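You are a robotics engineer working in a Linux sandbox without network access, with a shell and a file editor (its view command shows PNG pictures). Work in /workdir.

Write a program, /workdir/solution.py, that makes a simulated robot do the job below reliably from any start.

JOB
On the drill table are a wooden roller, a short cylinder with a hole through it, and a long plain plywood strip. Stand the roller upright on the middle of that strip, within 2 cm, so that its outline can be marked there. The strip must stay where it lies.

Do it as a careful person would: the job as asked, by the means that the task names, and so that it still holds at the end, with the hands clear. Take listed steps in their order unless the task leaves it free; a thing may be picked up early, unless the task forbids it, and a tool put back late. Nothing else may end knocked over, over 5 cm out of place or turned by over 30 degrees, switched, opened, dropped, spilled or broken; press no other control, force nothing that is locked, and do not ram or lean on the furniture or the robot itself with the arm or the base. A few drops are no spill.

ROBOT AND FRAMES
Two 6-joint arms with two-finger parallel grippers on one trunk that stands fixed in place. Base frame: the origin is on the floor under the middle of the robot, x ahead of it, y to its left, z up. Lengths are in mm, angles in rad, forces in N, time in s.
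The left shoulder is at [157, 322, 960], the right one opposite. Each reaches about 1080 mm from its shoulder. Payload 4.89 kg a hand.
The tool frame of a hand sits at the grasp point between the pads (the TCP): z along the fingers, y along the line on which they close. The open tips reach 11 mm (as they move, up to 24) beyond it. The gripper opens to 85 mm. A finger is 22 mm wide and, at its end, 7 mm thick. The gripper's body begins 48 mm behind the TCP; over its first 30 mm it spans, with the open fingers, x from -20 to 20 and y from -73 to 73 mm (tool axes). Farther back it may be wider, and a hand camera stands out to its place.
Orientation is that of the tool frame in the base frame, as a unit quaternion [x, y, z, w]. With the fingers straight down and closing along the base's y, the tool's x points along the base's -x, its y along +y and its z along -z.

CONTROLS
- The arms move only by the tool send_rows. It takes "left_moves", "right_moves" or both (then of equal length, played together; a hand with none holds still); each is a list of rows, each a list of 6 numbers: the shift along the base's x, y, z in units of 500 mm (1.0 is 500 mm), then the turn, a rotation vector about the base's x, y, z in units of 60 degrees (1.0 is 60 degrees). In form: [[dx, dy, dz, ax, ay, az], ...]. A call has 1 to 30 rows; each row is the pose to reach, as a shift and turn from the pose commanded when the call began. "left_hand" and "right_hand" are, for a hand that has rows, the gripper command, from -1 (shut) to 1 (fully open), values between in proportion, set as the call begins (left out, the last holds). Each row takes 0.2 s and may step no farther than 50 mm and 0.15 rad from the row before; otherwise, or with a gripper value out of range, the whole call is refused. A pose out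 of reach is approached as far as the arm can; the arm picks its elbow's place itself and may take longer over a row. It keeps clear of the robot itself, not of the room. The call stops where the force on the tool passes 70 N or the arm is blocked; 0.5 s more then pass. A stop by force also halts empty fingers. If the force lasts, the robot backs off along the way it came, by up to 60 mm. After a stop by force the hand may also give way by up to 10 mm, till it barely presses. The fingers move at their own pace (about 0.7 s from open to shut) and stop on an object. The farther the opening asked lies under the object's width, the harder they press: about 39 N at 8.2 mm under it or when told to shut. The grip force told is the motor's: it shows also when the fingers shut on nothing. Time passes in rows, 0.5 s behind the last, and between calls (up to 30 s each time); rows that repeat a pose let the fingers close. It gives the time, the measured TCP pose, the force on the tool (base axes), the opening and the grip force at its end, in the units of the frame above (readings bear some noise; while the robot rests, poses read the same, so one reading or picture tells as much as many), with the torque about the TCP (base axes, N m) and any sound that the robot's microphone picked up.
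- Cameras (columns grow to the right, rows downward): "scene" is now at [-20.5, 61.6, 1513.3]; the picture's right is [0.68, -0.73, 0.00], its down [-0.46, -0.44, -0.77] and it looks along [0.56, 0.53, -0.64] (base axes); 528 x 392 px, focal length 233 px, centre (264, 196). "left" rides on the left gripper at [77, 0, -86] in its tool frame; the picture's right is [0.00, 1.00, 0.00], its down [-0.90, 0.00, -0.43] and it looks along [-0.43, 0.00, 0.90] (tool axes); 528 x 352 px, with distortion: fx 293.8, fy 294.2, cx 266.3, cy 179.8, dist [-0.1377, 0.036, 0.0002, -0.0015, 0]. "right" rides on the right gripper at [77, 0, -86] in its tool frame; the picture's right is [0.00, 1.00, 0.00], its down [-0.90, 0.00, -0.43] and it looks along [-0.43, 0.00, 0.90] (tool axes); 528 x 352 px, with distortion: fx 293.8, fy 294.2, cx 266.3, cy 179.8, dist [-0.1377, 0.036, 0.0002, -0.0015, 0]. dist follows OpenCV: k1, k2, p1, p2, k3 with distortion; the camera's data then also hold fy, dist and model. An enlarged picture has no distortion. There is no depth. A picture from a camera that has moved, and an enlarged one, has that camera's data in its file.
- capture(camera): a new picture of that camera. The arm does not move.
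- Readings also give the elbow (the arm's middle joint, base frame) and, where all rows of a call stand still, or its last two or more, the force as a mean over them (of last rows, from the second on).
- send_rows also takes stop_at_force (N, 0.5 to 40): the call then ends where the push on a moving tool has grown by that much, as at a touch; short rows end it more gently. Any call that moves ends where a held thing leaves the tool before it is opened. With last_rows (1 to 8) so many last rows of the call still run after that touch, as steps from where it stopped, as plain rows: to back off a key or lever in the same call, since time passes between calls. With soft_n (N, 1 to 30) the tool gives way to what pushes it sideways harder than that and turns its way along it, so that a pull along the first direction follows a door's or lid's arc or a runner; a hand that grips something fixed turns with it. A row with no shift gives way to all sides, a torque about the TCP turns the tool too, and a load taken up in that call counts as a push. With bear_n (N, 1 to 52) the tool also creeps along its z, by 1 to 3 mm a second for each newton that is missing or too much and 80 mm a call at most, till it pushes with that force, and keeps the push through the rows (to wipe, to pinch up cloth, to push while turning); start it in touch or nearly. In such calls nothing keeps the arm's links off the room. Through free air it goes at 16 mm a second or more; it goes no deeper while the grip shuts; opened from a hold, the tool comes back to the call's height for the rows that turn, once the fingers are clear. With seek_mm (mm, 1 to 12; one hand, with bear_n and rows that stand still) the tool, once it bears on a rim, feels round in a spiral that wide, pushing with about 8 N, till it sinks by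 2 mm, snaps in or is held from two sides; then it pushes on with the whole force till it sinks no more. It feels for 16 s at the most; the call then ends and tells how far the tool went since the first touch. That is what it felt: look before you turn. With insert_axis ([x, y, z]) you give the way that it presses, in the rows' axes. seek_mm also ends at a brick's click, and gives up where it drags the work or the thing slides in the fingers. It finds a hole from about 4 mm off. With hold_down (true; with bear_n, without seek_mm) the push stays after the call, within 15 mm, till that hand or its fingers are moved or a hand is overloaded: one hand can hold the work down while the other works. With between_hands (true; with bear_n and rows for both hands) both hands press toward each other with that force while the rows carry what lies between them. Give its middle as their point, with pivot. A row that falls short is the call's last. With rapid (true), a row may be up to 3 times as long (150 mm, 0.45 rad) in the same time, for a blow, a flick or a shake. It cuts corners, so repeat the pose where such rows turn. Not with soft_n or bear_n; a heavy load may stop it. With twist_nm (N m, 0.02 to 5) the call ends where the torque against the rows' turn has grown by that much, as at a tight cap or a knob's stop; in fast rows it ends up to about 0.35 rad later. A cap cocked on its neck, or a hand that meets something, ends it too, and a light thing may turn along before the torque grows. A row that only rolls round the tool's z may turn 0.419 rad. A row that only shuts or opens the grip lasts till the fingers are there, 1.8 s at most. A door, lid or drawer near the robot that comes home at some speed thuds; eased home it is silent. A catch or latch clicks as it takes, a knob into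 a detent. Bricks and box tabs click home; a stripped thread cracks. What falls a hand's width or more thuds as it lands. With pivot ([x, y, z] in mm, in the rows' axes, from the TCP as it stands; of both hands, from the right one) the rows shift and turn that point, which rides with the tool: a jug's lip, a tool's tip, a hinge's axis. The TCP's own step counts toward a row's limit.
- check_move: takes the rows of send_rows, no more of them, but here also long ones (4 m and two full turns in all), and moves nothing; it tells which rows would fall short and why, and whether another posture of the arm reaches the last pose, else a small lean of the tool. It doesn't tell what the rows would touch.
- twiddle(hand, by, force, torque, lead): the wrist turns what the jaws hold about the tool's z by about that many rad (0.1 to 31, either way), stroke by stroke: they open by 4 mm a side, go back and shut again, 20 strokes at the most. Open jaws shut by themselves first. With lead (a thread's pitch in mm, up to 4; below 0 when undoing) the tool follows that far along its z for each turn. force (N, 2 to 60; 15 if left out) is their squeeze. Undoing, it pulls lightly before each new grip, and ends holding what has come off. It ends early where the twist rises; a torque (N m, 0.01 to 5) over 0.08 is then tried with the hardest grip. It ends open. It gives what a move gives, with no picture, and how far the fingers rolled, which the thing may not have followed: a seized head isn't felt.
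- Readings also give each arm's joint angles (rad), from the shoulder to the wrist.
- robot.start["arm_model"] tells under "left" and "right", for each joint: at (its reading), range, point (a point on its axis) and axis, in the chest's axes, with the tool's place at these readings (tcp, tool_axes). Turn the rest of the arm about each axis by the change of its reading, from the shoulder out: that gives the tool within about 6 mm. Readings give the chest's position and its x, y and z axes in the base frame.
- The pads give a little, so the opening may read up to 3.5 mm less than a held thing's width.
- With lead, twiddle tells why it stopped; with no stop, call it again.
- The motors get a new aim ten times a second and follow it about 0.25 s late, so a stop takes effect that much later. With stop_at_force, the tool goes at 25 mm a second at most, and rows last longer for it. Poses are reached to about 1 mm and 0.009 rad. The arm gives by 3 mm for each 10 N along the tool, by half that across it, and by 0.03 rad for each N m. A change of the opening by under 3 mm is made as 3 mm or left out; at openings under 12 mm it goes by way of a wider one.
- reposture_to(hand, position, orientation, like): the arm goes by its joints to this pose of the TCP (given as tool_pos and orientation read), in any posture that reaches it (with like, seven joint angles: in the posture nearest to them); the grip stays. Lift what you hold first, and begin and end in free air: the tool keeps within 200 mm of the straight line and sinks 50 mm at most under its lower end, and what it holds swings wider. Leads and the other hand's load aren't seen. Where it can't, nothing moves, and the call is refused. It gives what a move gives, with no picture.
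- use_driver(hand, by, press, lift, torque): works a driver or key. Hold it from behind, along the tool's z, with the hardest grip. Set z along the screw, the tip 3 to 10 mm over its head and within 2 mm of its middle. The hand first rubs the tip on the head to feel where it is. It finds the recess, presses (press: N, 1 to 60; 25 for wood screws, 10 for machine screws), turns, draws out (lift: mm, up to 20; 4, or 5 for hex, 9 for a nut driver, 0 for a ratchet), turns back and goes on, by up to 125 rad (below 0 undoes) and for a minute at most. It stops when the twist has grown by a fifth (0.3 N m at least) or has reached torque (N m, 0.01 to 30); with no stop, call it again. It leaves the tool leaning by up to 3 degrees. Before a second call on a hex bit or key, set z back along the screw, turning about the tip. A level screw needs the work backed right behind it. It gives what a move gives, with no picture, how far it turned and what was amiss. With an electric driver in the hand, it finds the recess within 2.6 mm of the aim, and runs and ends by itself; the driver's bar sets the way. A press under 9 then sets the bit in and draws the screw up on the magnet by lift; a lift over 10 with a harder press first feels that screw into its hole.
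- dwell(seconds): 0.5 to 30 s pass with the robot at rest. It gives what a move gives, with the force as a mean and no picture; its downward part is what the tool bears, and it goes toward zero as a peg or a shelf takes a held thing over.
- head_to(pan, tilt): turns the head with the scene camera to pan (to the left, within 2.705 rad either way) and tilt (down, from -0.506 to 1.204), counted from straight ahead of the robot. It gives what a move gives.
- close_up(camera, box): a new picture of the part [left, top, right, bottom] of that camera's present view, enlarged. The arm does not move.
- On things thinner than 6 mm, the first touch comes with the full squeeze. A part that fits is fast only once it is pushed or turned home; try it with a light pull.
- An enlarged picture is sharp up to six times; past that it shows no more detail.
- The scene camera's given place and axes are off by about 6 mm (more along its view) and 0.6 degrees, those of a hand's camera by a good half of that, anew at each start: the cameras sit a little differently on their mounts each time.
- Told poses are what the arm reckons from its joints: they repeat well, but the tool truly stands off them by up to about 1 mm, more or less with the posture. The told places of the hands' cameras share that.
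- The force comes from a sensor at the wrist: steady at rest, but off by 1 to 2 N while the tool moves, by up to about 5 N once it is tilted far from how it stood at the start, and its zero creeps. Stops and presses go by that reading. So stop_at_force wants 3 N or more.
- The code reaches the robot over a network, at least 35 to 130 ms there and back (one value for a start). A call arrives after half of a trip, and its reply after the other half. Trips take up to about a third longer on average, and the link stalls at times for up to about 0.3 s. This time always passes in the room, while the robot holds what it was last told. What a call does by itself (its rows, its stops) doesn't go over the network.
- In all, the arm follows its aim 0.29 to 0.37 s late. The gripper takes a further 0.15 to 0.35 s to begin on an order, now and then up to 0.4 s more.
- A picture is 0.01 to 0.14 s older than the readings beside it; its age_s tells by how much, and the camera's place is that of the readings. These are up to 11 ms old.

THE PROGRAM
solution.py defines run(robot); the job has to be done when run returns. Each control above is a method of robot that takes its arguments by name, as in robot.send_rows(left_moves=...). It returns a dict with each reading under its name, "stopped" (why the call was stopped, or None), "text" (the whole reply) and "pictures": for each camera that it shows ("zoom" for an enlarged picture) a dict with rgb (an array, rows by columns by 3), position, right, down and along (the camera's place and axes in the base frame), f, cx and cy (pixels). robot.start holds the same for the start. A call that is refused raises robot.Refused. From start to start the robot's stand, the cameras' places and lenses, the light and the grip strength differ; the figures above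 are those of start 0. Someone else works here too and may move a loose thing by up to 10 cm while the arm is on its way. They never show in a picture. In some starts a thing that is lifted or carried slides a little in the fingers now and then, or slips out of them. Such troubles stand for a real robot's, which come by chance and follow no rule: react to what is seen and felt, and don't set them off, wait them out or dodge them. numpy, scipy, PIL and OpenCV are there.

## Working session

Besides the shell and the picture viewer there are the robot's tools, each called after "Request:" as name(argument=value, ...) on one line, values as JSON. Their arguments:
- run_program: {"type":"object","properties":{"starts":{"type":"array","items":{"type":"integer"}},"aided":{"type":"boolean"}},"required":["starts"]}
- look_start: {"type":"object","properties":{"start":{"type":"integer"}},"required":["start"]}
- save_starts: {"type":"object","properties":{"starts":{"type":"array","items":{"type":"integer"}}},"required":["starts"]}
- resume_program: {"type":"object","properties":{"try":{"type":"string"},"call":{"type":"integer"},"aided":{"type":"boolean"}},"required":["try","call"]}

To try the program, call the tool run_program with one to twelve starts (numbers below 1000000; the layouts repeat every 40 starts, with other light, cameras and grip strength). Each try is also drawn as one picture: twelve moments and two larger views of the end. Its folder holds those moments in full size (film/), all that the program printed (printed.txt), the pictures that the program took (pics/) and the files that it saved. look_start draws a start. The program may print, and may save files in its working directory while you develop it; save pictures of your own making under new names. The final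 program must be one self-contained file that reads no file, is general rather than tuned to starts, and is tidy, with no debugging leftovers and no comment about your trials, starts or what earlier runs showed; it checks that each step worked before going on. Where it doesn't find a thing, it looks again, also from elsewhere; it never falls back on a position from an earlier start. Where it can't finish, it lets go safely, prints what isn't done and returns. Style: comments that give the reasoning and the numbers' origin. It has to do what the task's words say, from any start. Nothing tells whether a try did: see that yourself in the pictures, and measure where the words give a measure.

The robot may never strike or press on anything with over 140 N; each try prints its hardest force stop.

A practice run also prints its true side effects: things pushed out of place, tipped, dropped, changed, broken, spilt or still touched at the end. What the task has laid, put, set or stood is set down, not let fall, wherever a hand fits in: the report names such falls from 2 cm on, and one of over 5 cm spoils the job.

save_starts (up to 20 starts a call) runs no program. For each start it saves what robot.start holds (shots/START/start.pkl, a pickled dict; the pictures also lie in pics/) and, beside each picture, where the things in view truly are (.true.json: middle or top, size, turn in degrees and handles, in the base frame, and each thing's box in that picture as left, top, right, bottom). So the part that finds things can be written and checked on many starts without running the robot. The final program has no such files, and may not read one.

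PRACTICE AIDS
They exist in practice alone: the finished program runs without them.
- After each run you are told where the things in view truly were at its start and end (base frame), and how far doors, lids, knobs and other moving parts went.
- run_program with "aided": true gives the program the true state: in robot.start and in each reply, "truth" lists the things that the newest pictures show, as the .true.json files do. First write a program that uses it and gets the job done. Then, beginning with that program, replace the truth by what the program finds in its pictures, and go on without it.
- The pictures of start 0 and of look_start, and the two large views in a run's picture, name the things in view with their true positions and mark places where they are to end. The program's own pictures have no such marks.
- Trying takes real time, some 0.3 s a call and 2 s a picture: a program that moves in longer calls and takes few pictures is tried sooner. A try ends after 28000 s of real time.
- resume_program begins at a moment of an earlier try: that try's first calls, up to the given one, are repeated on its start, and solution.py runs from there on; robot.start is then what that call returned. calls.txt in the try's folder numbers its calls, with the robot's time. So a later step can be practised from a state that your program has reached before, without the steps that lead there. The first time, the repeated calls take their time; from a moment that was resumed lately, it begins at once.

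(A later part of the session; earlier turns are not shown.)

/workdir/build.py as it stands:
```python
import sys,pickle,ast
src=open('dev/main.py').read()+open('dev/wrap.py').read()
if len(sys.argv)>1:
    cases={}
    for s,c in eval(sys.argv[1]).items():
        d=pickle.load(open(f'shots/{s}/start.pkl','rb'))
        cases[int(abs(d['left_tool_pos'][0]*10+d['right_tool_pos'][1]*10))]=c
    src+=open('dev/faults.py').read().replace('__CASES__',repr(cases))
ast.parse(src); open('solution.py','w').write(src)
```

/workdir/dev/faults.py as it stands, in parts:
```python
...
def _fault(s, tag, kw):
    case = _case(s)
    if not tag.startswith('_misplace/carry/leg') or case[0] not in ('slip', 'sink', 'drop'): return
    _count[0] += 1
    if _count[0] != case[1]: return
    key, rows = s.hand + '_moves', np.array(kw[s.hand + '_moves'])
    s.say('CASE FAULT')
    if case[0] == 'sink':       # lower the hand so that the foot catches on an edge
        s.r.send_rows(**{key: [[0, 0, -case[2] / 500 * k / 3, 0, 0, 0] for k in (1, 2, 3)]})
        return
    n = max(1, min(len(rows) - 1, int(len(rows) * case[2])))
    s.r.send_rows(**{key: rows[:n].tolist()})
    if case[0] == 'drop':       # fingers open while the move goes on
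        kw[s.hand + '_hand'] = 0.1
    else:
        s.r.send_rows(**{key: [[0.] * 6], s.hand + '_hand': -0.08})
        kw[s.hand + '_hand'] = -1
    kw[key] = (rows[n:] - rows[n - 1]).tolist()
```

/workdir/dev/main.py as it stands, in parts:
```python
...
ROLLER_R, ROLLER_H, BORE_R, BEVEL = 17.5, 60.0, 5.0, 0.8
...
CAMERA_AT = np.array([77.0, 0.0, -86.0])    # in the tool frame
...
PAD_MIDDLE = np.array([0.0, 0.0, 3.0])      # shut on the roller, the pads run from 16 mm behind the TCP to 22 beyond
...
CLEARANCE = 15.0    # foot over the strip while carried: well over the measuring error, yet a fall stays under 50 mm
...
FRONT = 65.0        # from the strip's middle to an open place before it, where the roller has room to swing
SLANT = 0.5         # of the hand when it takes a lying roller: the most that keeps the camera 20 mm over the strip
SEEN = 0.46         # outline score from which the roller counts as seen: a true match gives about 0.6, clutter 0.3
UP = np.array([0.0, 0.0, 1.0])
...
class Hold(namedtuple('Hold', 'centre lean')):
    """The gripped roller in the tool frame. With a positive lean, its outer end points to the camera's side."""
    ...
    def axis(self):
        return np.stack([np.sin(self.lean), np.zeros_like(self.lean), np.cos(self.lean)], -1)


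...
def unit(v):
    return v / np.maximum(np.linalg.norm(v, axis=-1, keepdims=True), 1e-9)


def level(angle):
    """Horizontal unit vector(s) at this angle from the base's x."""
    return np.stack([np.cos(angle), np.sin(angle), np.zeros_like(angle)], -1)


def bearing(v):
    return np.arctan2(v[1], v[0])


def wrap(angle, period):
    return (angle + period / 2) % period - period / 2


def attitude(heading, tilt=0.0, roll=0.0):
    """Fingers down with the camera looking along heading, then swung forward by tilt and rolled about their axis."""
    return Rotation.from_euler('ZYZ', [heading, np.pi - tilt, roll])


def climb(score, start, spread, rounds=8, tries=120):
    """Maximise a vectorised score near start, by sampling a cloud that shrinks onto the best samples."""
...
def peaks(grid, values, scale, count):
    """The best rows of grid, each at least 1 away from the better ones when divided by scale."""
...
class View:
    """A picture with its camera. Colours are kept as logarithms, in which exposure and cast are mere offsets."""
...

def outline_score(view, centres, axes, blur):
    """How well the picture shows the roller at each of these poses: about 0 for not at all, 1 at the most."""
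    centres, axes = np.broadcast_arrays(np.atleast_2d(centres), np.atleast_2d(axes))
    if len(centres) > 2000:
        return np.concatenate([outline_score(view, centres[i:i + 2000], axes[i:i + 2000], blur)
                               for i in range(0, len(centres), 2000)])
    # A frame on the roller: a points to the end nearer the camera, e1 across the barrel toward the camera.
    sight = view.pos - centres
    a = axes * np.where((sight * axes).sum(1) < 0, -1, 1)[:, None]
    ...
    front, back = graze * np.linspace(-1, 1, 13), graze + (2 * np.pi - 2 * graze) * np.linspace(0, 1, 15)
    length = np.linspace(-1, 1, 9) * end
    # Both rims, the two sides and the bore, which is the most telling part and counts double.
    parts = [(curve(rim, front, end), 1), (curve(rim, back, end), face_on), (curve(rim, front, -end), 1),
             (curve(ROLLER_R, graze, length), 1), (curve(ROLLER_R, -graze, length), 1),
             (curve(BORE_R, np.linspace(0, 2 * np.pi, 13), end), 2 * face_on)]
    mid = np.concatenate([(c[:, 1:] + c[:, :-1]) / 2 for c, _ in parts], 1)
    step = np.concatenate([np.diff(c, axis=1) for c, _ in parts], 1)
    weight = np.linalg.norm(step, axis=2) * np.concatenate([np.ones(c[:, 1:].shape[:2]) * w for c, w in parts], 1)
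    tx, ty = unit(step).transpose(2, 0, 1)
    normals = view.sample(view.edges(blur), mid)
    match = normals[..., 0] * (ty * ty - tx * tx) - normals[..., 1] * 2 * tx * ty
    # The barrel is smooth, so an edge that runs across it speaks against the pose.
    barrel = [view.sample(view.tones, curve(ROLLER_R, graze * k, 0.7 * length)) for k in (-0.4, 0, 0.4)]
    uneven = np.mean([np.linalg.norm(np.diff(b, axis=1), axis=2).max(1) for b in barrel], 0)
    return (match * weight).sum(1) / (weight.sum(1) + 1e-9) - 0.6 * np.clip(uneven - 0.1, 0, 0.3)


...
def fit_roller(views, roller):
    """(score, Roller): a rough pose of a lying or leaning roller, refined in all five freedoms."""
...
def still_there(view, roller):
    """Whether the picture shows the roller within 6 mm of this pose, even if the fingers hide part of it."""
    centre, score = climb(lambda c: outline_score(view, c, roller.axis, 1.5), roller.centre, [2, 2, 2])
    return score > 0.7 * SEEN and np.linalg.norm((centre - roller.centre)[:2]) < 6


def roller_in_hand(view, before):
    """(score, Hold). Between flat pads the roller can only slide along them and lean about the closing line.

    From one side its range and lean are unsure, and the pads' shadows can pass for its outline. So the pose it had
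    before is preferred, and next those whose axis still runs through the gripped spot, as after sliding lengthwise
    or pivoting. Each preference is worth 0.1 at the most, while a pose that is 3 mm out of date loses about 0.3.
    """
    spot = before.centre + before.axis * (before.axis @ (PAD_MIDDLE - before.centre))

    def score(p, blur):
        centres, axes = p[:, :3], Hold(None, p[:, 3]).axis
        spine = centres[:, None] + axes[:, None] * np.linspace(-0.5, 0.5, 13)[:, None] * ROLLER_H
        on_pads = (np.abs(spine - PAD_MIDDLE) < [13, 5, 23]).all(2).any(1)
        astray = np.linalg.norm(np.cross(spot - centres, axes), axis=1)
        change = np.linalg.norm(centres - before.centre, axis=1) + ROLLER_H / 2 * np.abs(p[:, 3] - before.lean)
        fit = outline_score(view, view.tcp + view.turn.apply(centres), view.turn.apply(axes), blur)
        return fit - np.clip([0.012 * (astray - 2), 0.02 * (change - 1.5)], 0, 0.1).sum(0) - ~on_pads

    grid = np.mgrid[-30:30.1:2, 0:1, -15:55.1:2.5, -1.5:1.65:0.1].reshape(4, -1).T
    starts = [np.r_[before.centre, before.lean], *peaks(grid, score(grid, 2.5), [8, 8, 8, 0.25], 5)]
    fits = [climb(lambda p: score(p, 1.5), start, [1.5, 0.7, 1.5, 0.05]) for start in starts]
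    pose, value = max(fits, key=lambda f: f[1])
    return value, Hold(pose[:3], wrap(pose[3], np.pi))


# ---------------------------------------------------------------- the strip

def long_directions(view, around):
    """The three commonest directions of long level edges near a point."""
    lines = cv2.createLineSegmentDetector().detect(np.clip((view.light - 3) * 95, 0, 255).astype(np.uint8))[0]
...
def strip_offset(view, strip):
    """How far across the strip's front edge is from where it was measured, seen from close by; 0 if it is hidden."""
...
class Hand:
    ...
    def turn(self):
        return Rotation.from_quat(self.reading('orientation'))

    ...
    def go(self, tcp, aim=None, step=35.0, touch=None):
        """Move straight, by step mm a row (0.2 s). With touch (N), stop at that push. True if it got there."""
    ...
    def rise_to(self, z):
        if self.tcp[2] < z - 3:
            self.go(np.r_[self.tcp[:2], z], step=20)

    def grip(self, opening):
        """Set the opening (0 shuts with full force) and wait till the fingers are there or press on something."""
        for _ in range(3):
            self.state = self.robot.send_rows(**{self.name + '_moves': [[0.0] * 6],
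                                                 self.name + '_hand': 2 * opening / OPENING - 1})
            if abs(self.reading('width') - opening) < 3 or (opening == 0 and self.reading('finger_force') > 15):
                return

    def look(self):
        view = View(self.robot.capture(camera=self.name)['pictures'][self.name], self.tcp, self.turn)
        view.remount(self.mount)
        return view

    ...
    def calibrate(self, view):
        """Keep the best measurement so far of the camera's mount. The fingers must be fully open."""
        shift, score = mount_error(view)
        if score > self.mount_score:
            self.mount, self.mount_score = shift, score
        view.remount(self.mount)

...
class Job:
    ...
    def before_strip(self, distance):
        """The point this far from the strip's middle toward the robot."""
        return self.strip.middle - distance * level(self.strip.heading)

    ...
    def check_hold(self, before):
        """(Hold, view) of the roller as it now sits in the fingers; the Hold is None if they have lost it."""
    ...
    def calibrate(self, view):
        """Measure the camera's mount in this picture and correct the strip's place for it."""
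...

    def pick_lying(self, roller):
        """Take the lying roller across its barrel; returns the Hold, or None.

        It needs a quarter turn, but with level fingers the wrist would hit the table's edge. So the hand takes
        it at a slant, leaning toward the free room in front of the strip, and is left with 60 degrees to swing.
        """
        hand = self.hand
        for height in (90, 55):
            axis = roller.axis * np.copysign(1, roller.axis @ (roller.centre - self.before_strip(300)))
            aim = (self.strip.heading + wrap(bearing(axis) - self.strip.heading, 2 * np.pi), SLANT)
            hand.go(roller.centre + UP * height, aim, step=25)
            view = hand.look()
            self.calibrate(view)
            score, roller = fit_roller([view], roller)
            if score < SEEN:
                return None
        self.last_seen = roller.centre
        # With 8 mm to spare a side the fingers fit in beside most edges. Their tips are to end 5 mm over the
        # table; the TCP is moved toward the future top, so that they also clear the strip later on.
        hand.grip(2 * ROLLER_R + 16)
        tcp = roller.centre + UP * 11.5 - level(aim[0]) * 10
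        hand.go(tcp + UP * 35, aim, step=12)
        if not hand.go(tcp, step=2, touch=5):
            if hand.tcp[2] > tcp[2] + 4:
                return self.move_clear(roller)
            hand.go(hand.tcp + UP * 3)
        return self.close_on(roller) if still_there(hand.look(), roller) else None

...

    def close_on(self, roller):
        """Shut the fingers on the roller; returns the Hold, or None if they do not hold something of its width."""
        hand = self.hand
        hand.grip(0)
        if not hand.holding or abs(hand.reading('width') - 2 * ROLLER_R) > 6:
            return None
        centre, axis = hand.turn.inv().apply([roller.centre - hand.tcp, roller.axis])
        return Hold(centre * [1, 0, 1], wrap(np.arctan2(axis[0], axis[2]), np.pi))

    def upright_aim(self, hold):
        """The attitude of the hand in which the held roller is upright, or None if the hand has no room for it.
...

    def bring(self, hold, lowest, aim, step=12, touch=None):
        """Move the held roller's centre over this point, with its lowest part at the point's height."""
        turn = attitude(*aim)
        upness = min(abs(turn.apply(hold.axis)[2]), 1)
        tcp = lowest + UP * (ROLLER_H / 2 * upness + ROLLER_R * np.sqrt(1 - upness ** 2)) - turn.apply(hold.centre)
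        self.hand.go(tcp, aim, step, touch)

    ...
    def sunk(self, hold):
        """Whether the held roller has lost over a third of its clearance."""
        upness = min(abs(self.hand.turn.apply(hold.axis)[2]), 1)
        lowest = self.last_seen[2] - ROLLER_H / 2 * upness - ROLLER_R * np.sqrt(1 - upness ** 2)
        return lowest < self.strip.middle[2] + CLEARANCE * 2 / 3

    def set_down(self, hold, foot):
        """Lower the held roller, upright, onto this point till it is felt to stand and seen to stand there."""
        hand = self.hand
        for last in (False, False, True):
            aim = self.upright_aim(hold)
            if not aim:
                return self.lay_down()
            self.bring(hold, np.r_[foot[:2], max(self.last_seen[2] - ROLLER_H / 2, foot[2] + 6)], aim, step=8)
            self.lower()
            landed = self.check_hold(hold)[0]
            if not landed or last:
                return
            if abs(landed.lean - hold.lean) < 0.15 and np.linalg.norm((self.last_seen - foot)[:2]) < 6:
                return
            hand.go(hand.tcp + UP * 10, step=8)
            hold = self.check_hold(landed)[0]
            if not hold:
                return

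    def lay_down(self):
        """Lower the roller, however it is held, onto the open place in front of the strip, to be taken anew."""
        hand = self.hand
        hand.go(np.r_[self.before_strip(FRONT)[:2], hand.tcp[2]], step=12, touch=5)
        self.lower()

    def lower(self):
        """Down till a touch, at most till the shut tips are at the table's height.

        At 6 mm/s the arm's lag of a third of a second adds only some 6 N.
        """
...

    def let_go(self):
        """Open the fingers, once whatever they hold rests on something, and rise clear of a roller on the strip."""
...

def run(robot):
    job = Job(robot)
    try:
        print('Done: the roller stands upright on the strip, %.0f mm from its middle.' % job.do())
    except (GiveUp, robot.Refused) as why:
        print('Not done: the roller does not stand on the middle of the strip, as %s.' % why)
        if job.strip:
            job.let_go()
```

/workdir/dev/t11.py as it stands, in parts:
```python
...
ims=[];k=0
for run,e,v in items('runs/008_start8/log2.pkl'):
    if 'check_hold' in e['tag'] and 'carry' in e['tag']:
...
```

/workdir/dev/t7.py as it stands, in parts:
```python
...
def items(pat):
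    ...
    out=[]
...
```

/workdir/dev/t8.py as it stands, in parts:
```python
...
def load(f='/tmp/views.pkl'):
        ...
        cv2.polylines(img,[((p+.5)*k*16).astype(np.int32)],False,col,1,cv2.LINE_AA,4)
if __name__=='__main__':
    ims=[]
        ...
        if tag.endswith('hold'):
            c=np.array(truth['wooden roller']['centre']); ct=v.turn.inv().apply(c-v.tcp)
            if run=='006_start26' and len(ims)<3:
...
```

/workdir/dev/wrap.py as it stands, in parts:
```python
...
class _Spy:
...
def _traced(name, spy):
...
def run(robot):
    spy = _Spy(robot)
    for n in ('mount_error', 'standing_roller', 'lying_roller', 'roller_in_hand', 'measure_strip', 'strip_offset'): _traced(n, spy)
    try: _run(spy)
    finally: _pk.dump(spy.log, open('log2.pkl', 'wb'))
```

View /tmp/a.png

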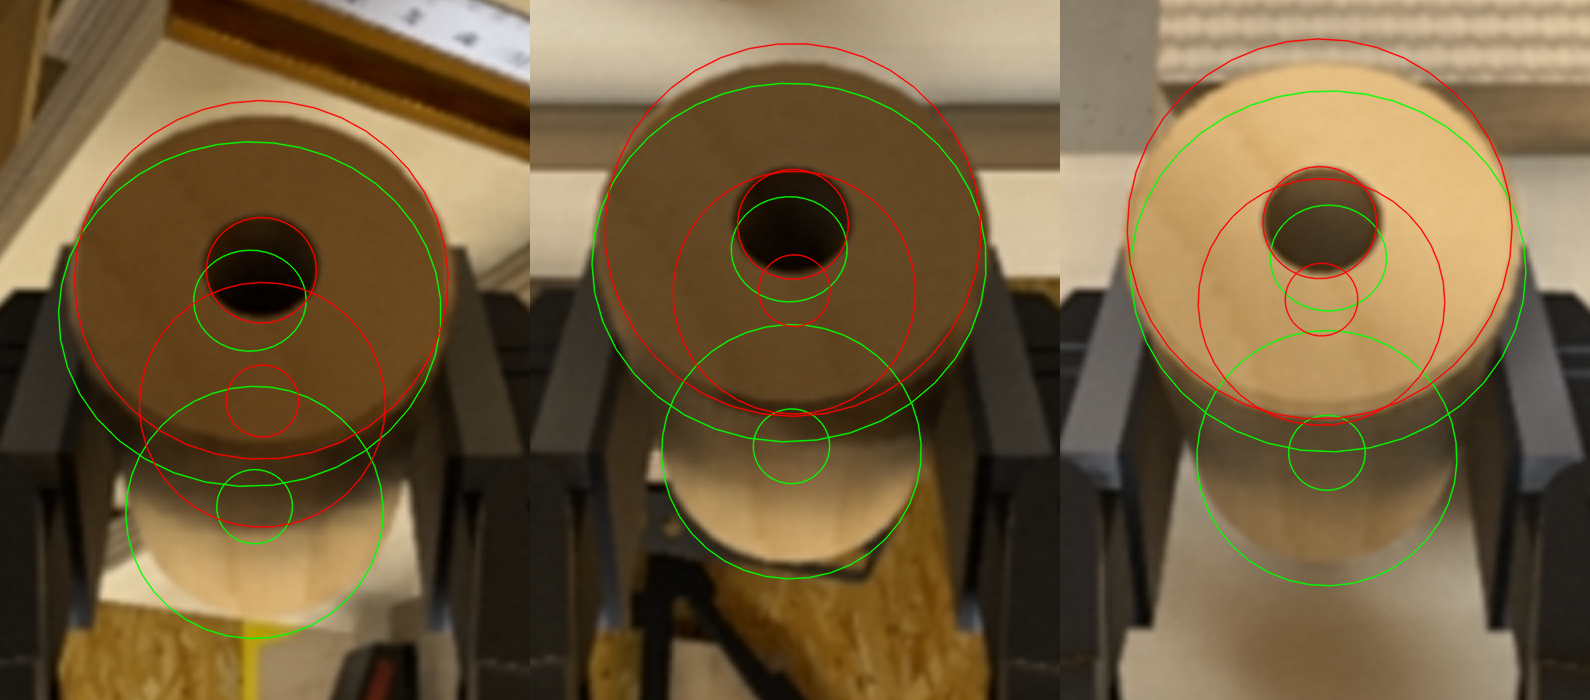

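```bash
cd /workdir; cat > dev/t12.py <<'EOF'
import sys; sys.path.insert(0,'dev')
from t7 import *
import os
from t8 import load
cache='/tmp/hold_all.pkl'
if not os.path.exists(cache):
    out=[(run,e['tag'],e['pic'],v.tcp,v.turn.as_quat(),v.pos,e['truth'],e['read'][e['cam']+'_width']) for run,e,v in items('runs/00[5-8]*/log2.pkl') if 'hold' in e['tag'] or e['tag'].startswith('pick')]
    pickle.dump(out,open(cache,'wb'))
def make_edges(K,G):
    def edges(self, blur):
        if blur not in self._edges:
            def grad(b):
                smooth = cv2.GaussianBlur(self.tones, (0, 0), b)
                return np.array([cv2.Sobel(smooth, cv2.CV_32F, *order, scale=1 / 8) for order in ((1, 0), (0, 1))])
            g=grad(blur); gx,gy=g
            xx, yy, xy = (gx * gx).sum(2), (gy * gy).sum(2), (gx * gy).sum(2)
            power = xx + yy + 1e-12
            amp=np.sqrt(power)
            if K: amp=np.minimum(amp,G*np.sqrt(((g-grad(K*blur))**2).sum((0,3))))
            strength = amp / (amp + 0.02 / blur)
            strength *= np.sqrt(power / cv2.dilate(power, np.ones((3, 3), np.uint8)))
            self._edges[blur] = (np.dstack([xx - yy, 2 * xy]) * (strength / power)[..., None]).astype(np.float32)
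        return self._edges[blur]
    return edges
def evaluate(items_,blur):
    # margin between the best pose near the truth and the best pose well away from it
    res=[]
    for run,v,ct,l0 in items_:
        v._edges={}
        def score(p,b=blur): 
            axes=Hold(None,p[:,3]).axis
            spine = p[:, None,:3] + axes[:, None] * np.linspace(-0.5, 0.5, 13)[:, None] * ROLLER_H
            on = (np.abs(spine - PAD_MIDDLE) < [13, 5, 23]).all(2).any(1)
            return outline_score(v, v.tcp + v.turn.apply(p[:, :3]), v.turn.apply(axes), b)-~on
        far=lambda p:(np.linalg.norm(p[:,:3]-ct,axis=1)>7)|(np.abs(p[:,3]-l0)>0.17)
        near=max(climb(lambda p:score(p)-far(p),np.r_[ct+d,l0],[2,1,2,.04],rounds=8)[1] for d in ([0,0,0],[1,0,2]))
        grid=np.mgrid[-16:16.1:2,0:1,-10:20.1:2.5,-0.4:0.41:0.08].reshape(4,-1).T+np.r_[ct,l0]
        f=lambda p,b=blur:score(p,b)-~far(p)
        other=max(climb(f,s,[1.5,.7,1.5,.05],rounds=6)[1] for s in peaks(grid,f(grid,2.5),[6,6,6,.15],4))
        res.append((near,other,l0))
    return np.array(res)
if __name__=='__main__':
    its=[];n={}
    for run,tag,v,truth,w in load(cache):
        t=truth['wooden roller']; ct=v.turn.inv().apply(np.array(t['centre'])-v.tcp)
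        if tag.startswith('pick'): l0=-1.07 if 'lying' in tag else 0.0; continue
        if w<20 or np.abs(ct).max()>45: continue
        n[run,l0]=n.get((run,l0),0)+1
        if n[run,l0]%(3 if l0 else 6)==1 or run=='008_start8' and l0: its.append((run,v,ct,l0))
    print(len(its))
    for K,G,blur in eval(sys.argv[1]):
        View.edges=make_edges(K,G)
        r=evaluate(its,blur)
        for name,m in (('up',r[:,2]==0),('slant',r[:,2]!=0)):
            d=r[m,0]-r[m,1]; print(K,G,blur,name,m.sum(),'true min/med %.2f %.2f'%(r[m,0].min(),np.median(r[m,0])),'margin pct0,10,50',np.percentile(d,[0,10,50]).round(2),flush=True)
EOF
(time python3 dev/t12.py "[(0,0,1.5)]" ) 2>&1 | grep -v -e '^$' -e user -e sys; python3 dev/t12.py "[(3,1.5,1.5),(0,0,1.0)]" & python3 dev/t12.py "[(2,2,1.5),(2.5,1.5,1.0)]"; wait
```

```text
71
0 0 1.5 up 32 true min/med 0.43 0.55 margin pct0,10,50 [-0.01  0.04  0.08]
0 0 1.5 slant 39 true min/med 0.53 0.63 margin pct0,10,50 [-0.08 -0.05  0.01]
real	0m14.813s
71
2 2 1.5 up 32 true min/med 0.42 0.53 margin pct0,10,50 [0.02 0.07 0.1 ]
2 2 1.5 slant 39 true min/med 0.44 0.61 margin pct0,10,50 [-0.14 -0.04  0.02]
71
3 1.5 1.5 up 32 true min/med 0.42 0.53 margin pct0,10,50 [0.01 0.06 0.1 ]
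3 1.5 1.5 slant 39 true min/med 0.45 0.62 margin pct0,10,50 [-0.14 -0.05  0.02]
0 0 1.0 up 32 true min/med 0.40 0.51 margin pct0,10,50 [-0.    0.05  0.1 ]
0 0 1.0 slant 39 true min/med 0.44 0.60 margin pct0,10,50 [-0.11 -0.02  0.04]
2.5 1.5 1.0 up 32 true min/med 0.37 0.47 margin pct0,10,50 [0.04 0.07 0.12]
2.5 1.5 1.0 slant 39 true min/med 0.40 0.56 margin pct0,10,50 [-0.11 -0.01  0.05]
```

```bash
cd /workdir; cat > dev/t13.py <<'EOF'
import sys; sys.path.insert(0,'dev')
import t12, main, inspect
from t12 import *
src=inspect.getsource(main.outline_score)
old="    weight = np.linalg.norm(step, axis=2) * np.concatenate([np.ones(c[:, 1:].shape[:2]) * w for c, w in parts], 1)\n"
assert old in src
src=src.replace(old,"    weight = np.concatenate([np.ones(c[:, 1:].shape[:2]) * w * k / (c.shape[1]-1) for (c, w), k in zip(parts,WTS)], 1)\n")
its=[];n={}
for run,tag,v,truth,w in load(cache):
    t=truth['wooden roller']; ct=v.turn.inv().apply(np.array(t['centre'])-v.tcp)
    if tag.startswith('pick'): l0=-1.07 if 'lying' in tag else 0.0; continue
    if w<20 or np.abs(ct).max()>45: continue
    n[run,l0]=n.get((run,l0),0)+1
    if n[run,l0]%(3 if l0 else 6)==1 or run=='008_start8' and l0: its.append((run,v,ct,l0))
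exec(src,main.__dict__); t12.outline_score=main.outline_score
for K,G,blur,W in eval(sys.argv[1]):
    View.edges=make_edges(K,G); main.WTS=W
    r=evaluate(its,blur)
    for name,m in (('up',r[:,2]==0),('slant',r[:,2]!=0)):
        d=r[m,0]-r[m,1]; print(K,G,blur,W,name,m.sum(),'true min/med %.2f %.2f'%(r[m,0].min(),np.median(r[m,0])),'margin pct0,10,50',np.percentile(d,[0,10,50]).round(2),flush=True)
EOF
python3 dev/t13.py "[(0,0,1.5,(1,1,1,1,1,.5)),(0,0,1.0,(1,1,1,1,1,.5)),(2.5,1.5,1.0,(1,1,1,1,1,.5)),(2.5,1.5,1.0,(1,1.5,1.5,.5,.5,.5))]" > /tmp/o1 & python3 dev/t13.py "[(0,0,1.5,(1,1,1,.3,.3,.5)),(0,0,1.0,(1,1,1,.3,.3,.5)),(2.5,1.5,1.0,(1,1,1,.3,.3,.5)),(2.5,1.5,1.5,(1,1.5,1.5,.5,.5,.3))]" > /tmp/o2; wait; cat /tmp/o1 /tmp/o2
```

```text
0 0 1.5 (1, 1, 1, 1, 1, 0.5) up 32 true min/med 0.44 0.55 margin pct0,10,50 [-0.    0.04  0.08]
0 0 1.5 (1, 1, 1, 1, 1, 0.5) slant 39 true min/med 0.36 0.57 margin pct0,10,50 [-0.28 -0.19 -0.14]
0 0 1.0 (1, 1, 1, 1, 1, 0.5) up 32 true min/med 0.41 0.52 margin pct0,10,50 [0.01 0.05 0.09]
0 0 1.0 (1, 1, 1, 1, 1, 0.5) slant 39 true min/med 0.36 0.53 margin pct0,10,50 [-0.22 -0.15 -0.08]
2.5 1.5 1.0 (1, 1, 1, 1, 1, 0.5) up 32 true min/med 0.37 0.48 margin pct0,10,50 [0.04 0.07 0.11]
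2.5 1.5 1.0 (1, 1, 1, 1, 1, 0.5) slant 39 true min/med 0.32 0.48 margin pct0,10,50 [-0.18 -0.14 -0.08]
2.5 1.5 1.0 (1, 1.5, 1.5, 0.5, 0.5, 0.5) up 32 true min/med 0.38 0.48 margin pct0,10,50 [0.02 0.08 0.12]
2.5 1.5 1.0 (1, 1.5, 1.5, 0.5, 0.5, 0.5) slant 39 true min/med 0.36 0.54 margin pct0,10,50 [-0.14 -0.05 -0.01]
0 0 1.5 (1, 1, 1, 0.3, 0.3, 0.5) up 32 true min/med 0.43 0.55 margin pct0,10,50 [0.03 0.04 0.11]
0 0 1.5 (1, 1, 1, 0.3, 0.3, 0.5) slant 39 true min/med 0.45 0.66 margin pct0,10,50 [-0.19 -0.11 -0.05]
0 0 1.0 (1, 1, 1, 0.3, 0.3, 0.5) up 32 true min/med 0.40 0.51 margin pct0,10,50 [0.02 0.06 0.13]
0 0 1.0 (1, 1, 1, 0.3, 0.3, 0.5) slant 39 true min/med 0.42 0.61 margin pct0,10,50 [-0.15 -0.05 -0.  ]
2.5 1.5 1.0 (1, 1, 1, 0.3, 0.3, 0.5) up 32 true min/med 0.38 0.48 margin pct0,10,50 [0.01 0.08 0.12]
2.5 1.5 1.0 (1, 1, 1, 0.3, 0.3, 0.5) slant 39 true min/med 0.37 0.56 margin pct0,10,50 [-0.14 -0.07  0.  ]
2.5 1.5 1.5 (1, 1.5, 1.5, 0.5, 0.5, 0.3) up 32 true min/med 0.43 0.53 margin pct0,10,50 [-0.03  0.05  0.1 ]
2.5 1.5 1.5 (1, 1.5, 1.5, 0.5, 0.5, 0.3) slant 39 true min/med 0.39 0.59 margin pct0,10,50 [-0.22 -0.11 -0.05]
```

```bash
cd /workdir; python3 - <<'EOF'
s=open('dev/main.py').read()
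def rep(a,b):
    global s
    assert s.count(a)==1,(s.count(a),a)
    s=s.replace(a,b)
def between(a,b,new):
    global s
    i=s.index(a); j=s.index(b,i) if b else len(s)
    s=s[:i]+new+s[j:]
between('def roller_in_hand(view, before):','# ---------------------------------------------------------------- the strip','''def roller_in_hand(view, before):
    """(score, Hold). Between flat pads the roller can only slide along them and lean about the closing line.

    From one side its range is unsure, and the pads' shadows can pass for its outline. So the pose it had before
    is preferred, and next those whose axis still runs through the gripped spot, as after sliding lengthwise or
    pivoting. Each preference is worth 0.1 at the most, far less than an outline that no longer fits loses.
    Where an end faces the camera, the picture hardly tells the lean, and the one from before is kept.
    """
    spot = before.centre + before.axis * (before.axis @ (PAD_MIDDLE - before.centre))
    end_on = abs(before.axis @ unit(before.centre - CAMERA_AT)) > 0.9

    def score(p, blur):
        centres, axes = p[:, :3], Hold(None, p[:, 3]).axis
        spine = centres[:, None] + axes[:, None] * np.linspace(-0.5, 0.5, 13)[:, None] * ROLLER_H
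        on_pads = (np.abs(spine - PAD_MIDDLE) < [13, 5, 23]).all(2).any(1)
        astray = np.linalg.norm(np.cross(spot - centres, axes), axis=1)
        change = np.linalg.norm(centres - before.centre, axis=1) + ROLLER_H / 2 * np.abs(p[:, 3] - before.lean)
        fit = outline_score(view, view.tcp + view.turn.apply(centres), view.turn.apply(axes), blur)
        return fit - np.clip([0.012 * (astray - 2), 0.02 * (change - 1.5)], 0, 0.1).sum(0) - ~on_pads

    leans = [before.lean] if end_on else np.arange(-1.5, 1.65, 0.1)
    grid = np.stack(np.meshgrid(np.arange(-30, 31, 2.0), 0.0, np.arange(-15, 56, 2.5), leans), -1).reshape(-1, 4)
    starts = [np.r_[before.centre, before.lean], *peaks(grid, score(grid, 2.5), [8, 8, 8, 0.25], 5)]
    fits = [climb(lambda p: score(p, 1.5), start, [1.5, 0.7, 1.5, 0.0 if end_on else 0.05]) for start in starts]
    pose, value = max(fits, key=lambda f: f[1])
    return value, Hold(pose[:3], wrap(pose[3], np.pi))


''')
between('    def pick_lying(self, roller):','    def close_on','''    def hover(self, roller, aim):
        """Bring the open hand over the lying roller in two steps; returns the Roller as seen from there, or None."""
        for height in (90, 55):
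            self.hand.go(roller.centre + UP * height, aim, step=25)
            view = self.hand.look()
            self.calibrate(view)
            score, roller = fit_roller([view], roller)
            if score < 0.85 * SEEN:
                return None
        self.last_seen = roller.centre
        return roller

    def pick_lying(self, roller):
        """Take the lying roller across its barrel; returns the Hold, or None.

        It needs a quarter turn, but with level fingers the wrist would hit the table's edge. So the hand takes it
        at a slant and is left with 60 degrees to swing. The hand may lean only toward the robot, give or take
        0.8 rad, as the drill stands to one side; a roller that points otherwise is first laid straight.
        """
        hand = self.hand
        askew = wrap(bearing(roller.axis) - self.strip.heading, np.pi)
        if abs(askew) > 0.8:
            return self.lay_straight(roller)
        roller = self.hover(roller, (self.strip.heading + askew, SLANT))
        if not roller:
            return None
        # With 8 mm to spare a side the fingers fit in beside most edges. Their tips are to end 5 mm over the
        # table, and 10 mm toward the roller's future top, so that the hand clears the strip later on.
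        heading = hand.aim[0] + wrap(bearing(roller.axis) - hand.aim[0], np.pi)
        tcp = roller.centre + UP * 11.5 - level(heading) * 10
        hand.grip(2 * ROLLER_R + 16)
        hand.go(tcp + UP * 35, (heading, SLANT), step=12)
        if not hand.go(tcp, step=2, touch=5):
            if hand.tcp[2] > tcp[2] + 4:
                self.let_go()
                return self.lay_straight(roller)
            hand.go(hand.tcp + UP * 3)
        return self.close_on(roller) if still_there(hand.look(), roller) else None

    def lay_straight(self, roller):
        """Take the lying roller by its end faces and lay it in the open, pointing at the strip."""
        hand, heading = self.hand, self.strip.heading
        askew = wrap(bearing(roller.axis) + np.pi / 2 - heading, np.pi)
        roller = self.hover(roller, (heading + askew,))
        # Shut on its length, the tips reach 17 mm beyond the TCP: they stay over an edge as high as its axis.
        if roller and hand.go(roller.centre + UP * 20, step=3, touch=5):
            hand.grip(0)
            if hand.holding:
                hand.rise_to(self.strip.middle[2] + CLEARANCE + ROLLER_R + 20)
                self.lay_down((heading + np.copysign(np.pi / 2, askew),))

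''')
between('    def bring(self, hold','    def set_down','''    def bring(self, hold, point, aim, step=12, touch=None):
        """Move the held roller till its centre is over the point and its lowest part at the point's height."""
        turn = attitude(*aim)
        centre = point + UP * half_height(turn.apply(hold.axis))
        self.hand.go(centre - turn.apply(hold.centre), aim, step, touch)

    def carry(self, hold):
        """Lift the roller, turn it upright, bring it over the strip's middle and set it down.

        It may slide in the fingers at any time. So it goes in short legs that end at a touch, is looked at after
        each, and is raised again if it has sunk.
        """
        hand, goal, front = self.hand, self.strip.middle, self.before_strip(FRONT)
        origin, taken, height = self.last_seen, hold, goal[2] + CLEARANCE
        stood = abs(taken.lean) < 0.15
        self.bring(hold, np.r_[origin[:2], height], hand.aim)
        hold, view = self.check_hold(hold)
        if hold and stood and hold.centre[2] - taken.centre[2] > 14:
            # It has slid toward the pads' end. Better put it back and take it anew than carry it so.
            return self.set_down(hold, origin - UP * ROLLER_H / 2)
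        route = [] if stood and np.linalg.norm((origin - goal)[:2]) < FRONT else [(origin + front) / 2, front]
        for _ in range(10):
            if not hold:
                return
            aim, touch = self.upright_aim(hold), 5
            if self.last_seen[2] - half_height(hand.turn.apply(hold.axis)) < height - CLEARANCE / 3:
                point, aim, touch = self.last_seen, hand.aim, None
            elif route:
                point, aim = route.pop(0), (self.strip.heading, hand.aim[1])
            elif not aim:
                break
            elif np.abs(aim - hand.aim).max() > 0.15:
                point, touch = self.last_seen, 15       # tilting alone shifts the force reading by up to 5 N
            elif np.linalg.norm((self.last_seen - goal)[:2]) > 6:
                point = goal
            else:
                return self.set_down(hold, goal + level(self.strip.heading) * strip_offset(view, self.strip))
            self.bring(hold, np.r_[point[:2], height], aim, touch=touch)
            hold, view = self.check_hold(hold)
        self.lay_down()

''')
rep('''    def lay_down(self):
''','''    def lay_down(self, aim=None):
''')
rep("hand.tcp[2]], step=12, touch=5)\n        self.lower()","hand.tcp[2]], aim, step=12, touch=5)\n        self.lower()")
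rep('''def outline_score(view''','''def half_height(axis):
    """From the roller's centre down to its lowest part, when its axis points this way."""
    return ROLLER_H / 2 * abs(axis[2]) + ROLLER_R * np.linalg.norm(axis[:2])


def outline_score(view''')
open('dev/main.py','w').write(s)
w=open('dev/wrap.py').read()
w=w.replace("'lying_roller', ","'lying_roller', 'still_there', ").replace("def run(robot):\n    spy = _Spy(robot)\n","def run(robot):\n    spy = _Spy(robot)\n    _h = Job.hover\n    def hover(j, *a):\n        global fit_roller\n        f = fit_roller; _traced('fit_roller', spy)\n        try: return _h(j, *a)\n        finally: fit_roller = f\n    Job.hover = hover\n")
open('dev/wrap.py','w').write(w)
f=open('dev/faults.py').read()
f=f.replace("'_misplace/carry/leg'","'_misplace/carry/bring'")
f=f.replace('''        s.r.send_rows(**{key: [[0, 0, -case[2] / 500 * k / 3, 0, 0, 0] for k in (1, 2, 3)]})
        return''','''        # let the roller down on the table, take it higher up and lift again: as after a long slide
        z = lambda d, **o: s.r.send_rows(**{key: [[0, 0, d / 500 * k / 8, 0, 0, 0] for k in range(1, 9)]}, **o)
        z(-46); s.r.send_rows(**{key: [[0.] * 6], s.hand + '_hand': 0.1}); z(case[2])
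        s.r.send_rows(**{key: [[0.] * 6], s.hand + '_hand': -1}); z(46 - case[2])
        return''')
open('dev/faults.py','w').write(f)
EOF
python3 -c "
import numpy as np
for l in np.arange(-1.5,1.6,0.15):
    a=np.array([np.sin(l),0,np.cos(l)]); d=np.array([-3,0,13])-[77,0,-86]; e=np.array([0,0,38])-[77,0,-86]; print('%.2f:%.2f/%.2f'%(l,abs(a@d)/np.linalg.norm(d),abs(a@e)/np.linalg.norm(e)),end=' ')
"; python3 build.py "{9:('sink',2,37),10:('sink',2,33),11:('put',20,-150,88,0.7),12:('put',30,-90,0,0.7),13:('put',-10,-45,-70,0.7),14:('put',-20,0,-88,0.7)}"
```

```text
-1.50:0.68/0.59 -1.35:0.78/0.70 -1.20:0.87/0.80 -1.05:0.93/0.88 -0.90:0.98/0.94 -0.75:1.00/0.98 -0.60:1.00/1.00 -0.45:0.97/0.99 -0.30:0.93/0.97 -0.15:0.86/0.92 -0.00:0.78/0.85 0.15:0.68/0.76 0.30:0.56/0.66 0.45:0.43/0.54 0.60:0.29/0.40 0.75:0.14/0.26 0.90:0.01/0.11 1.05:0.16/0.03 1.20:0.30/0.18 1.35:0.44/0.33 1.50:0.57/0.47 
```

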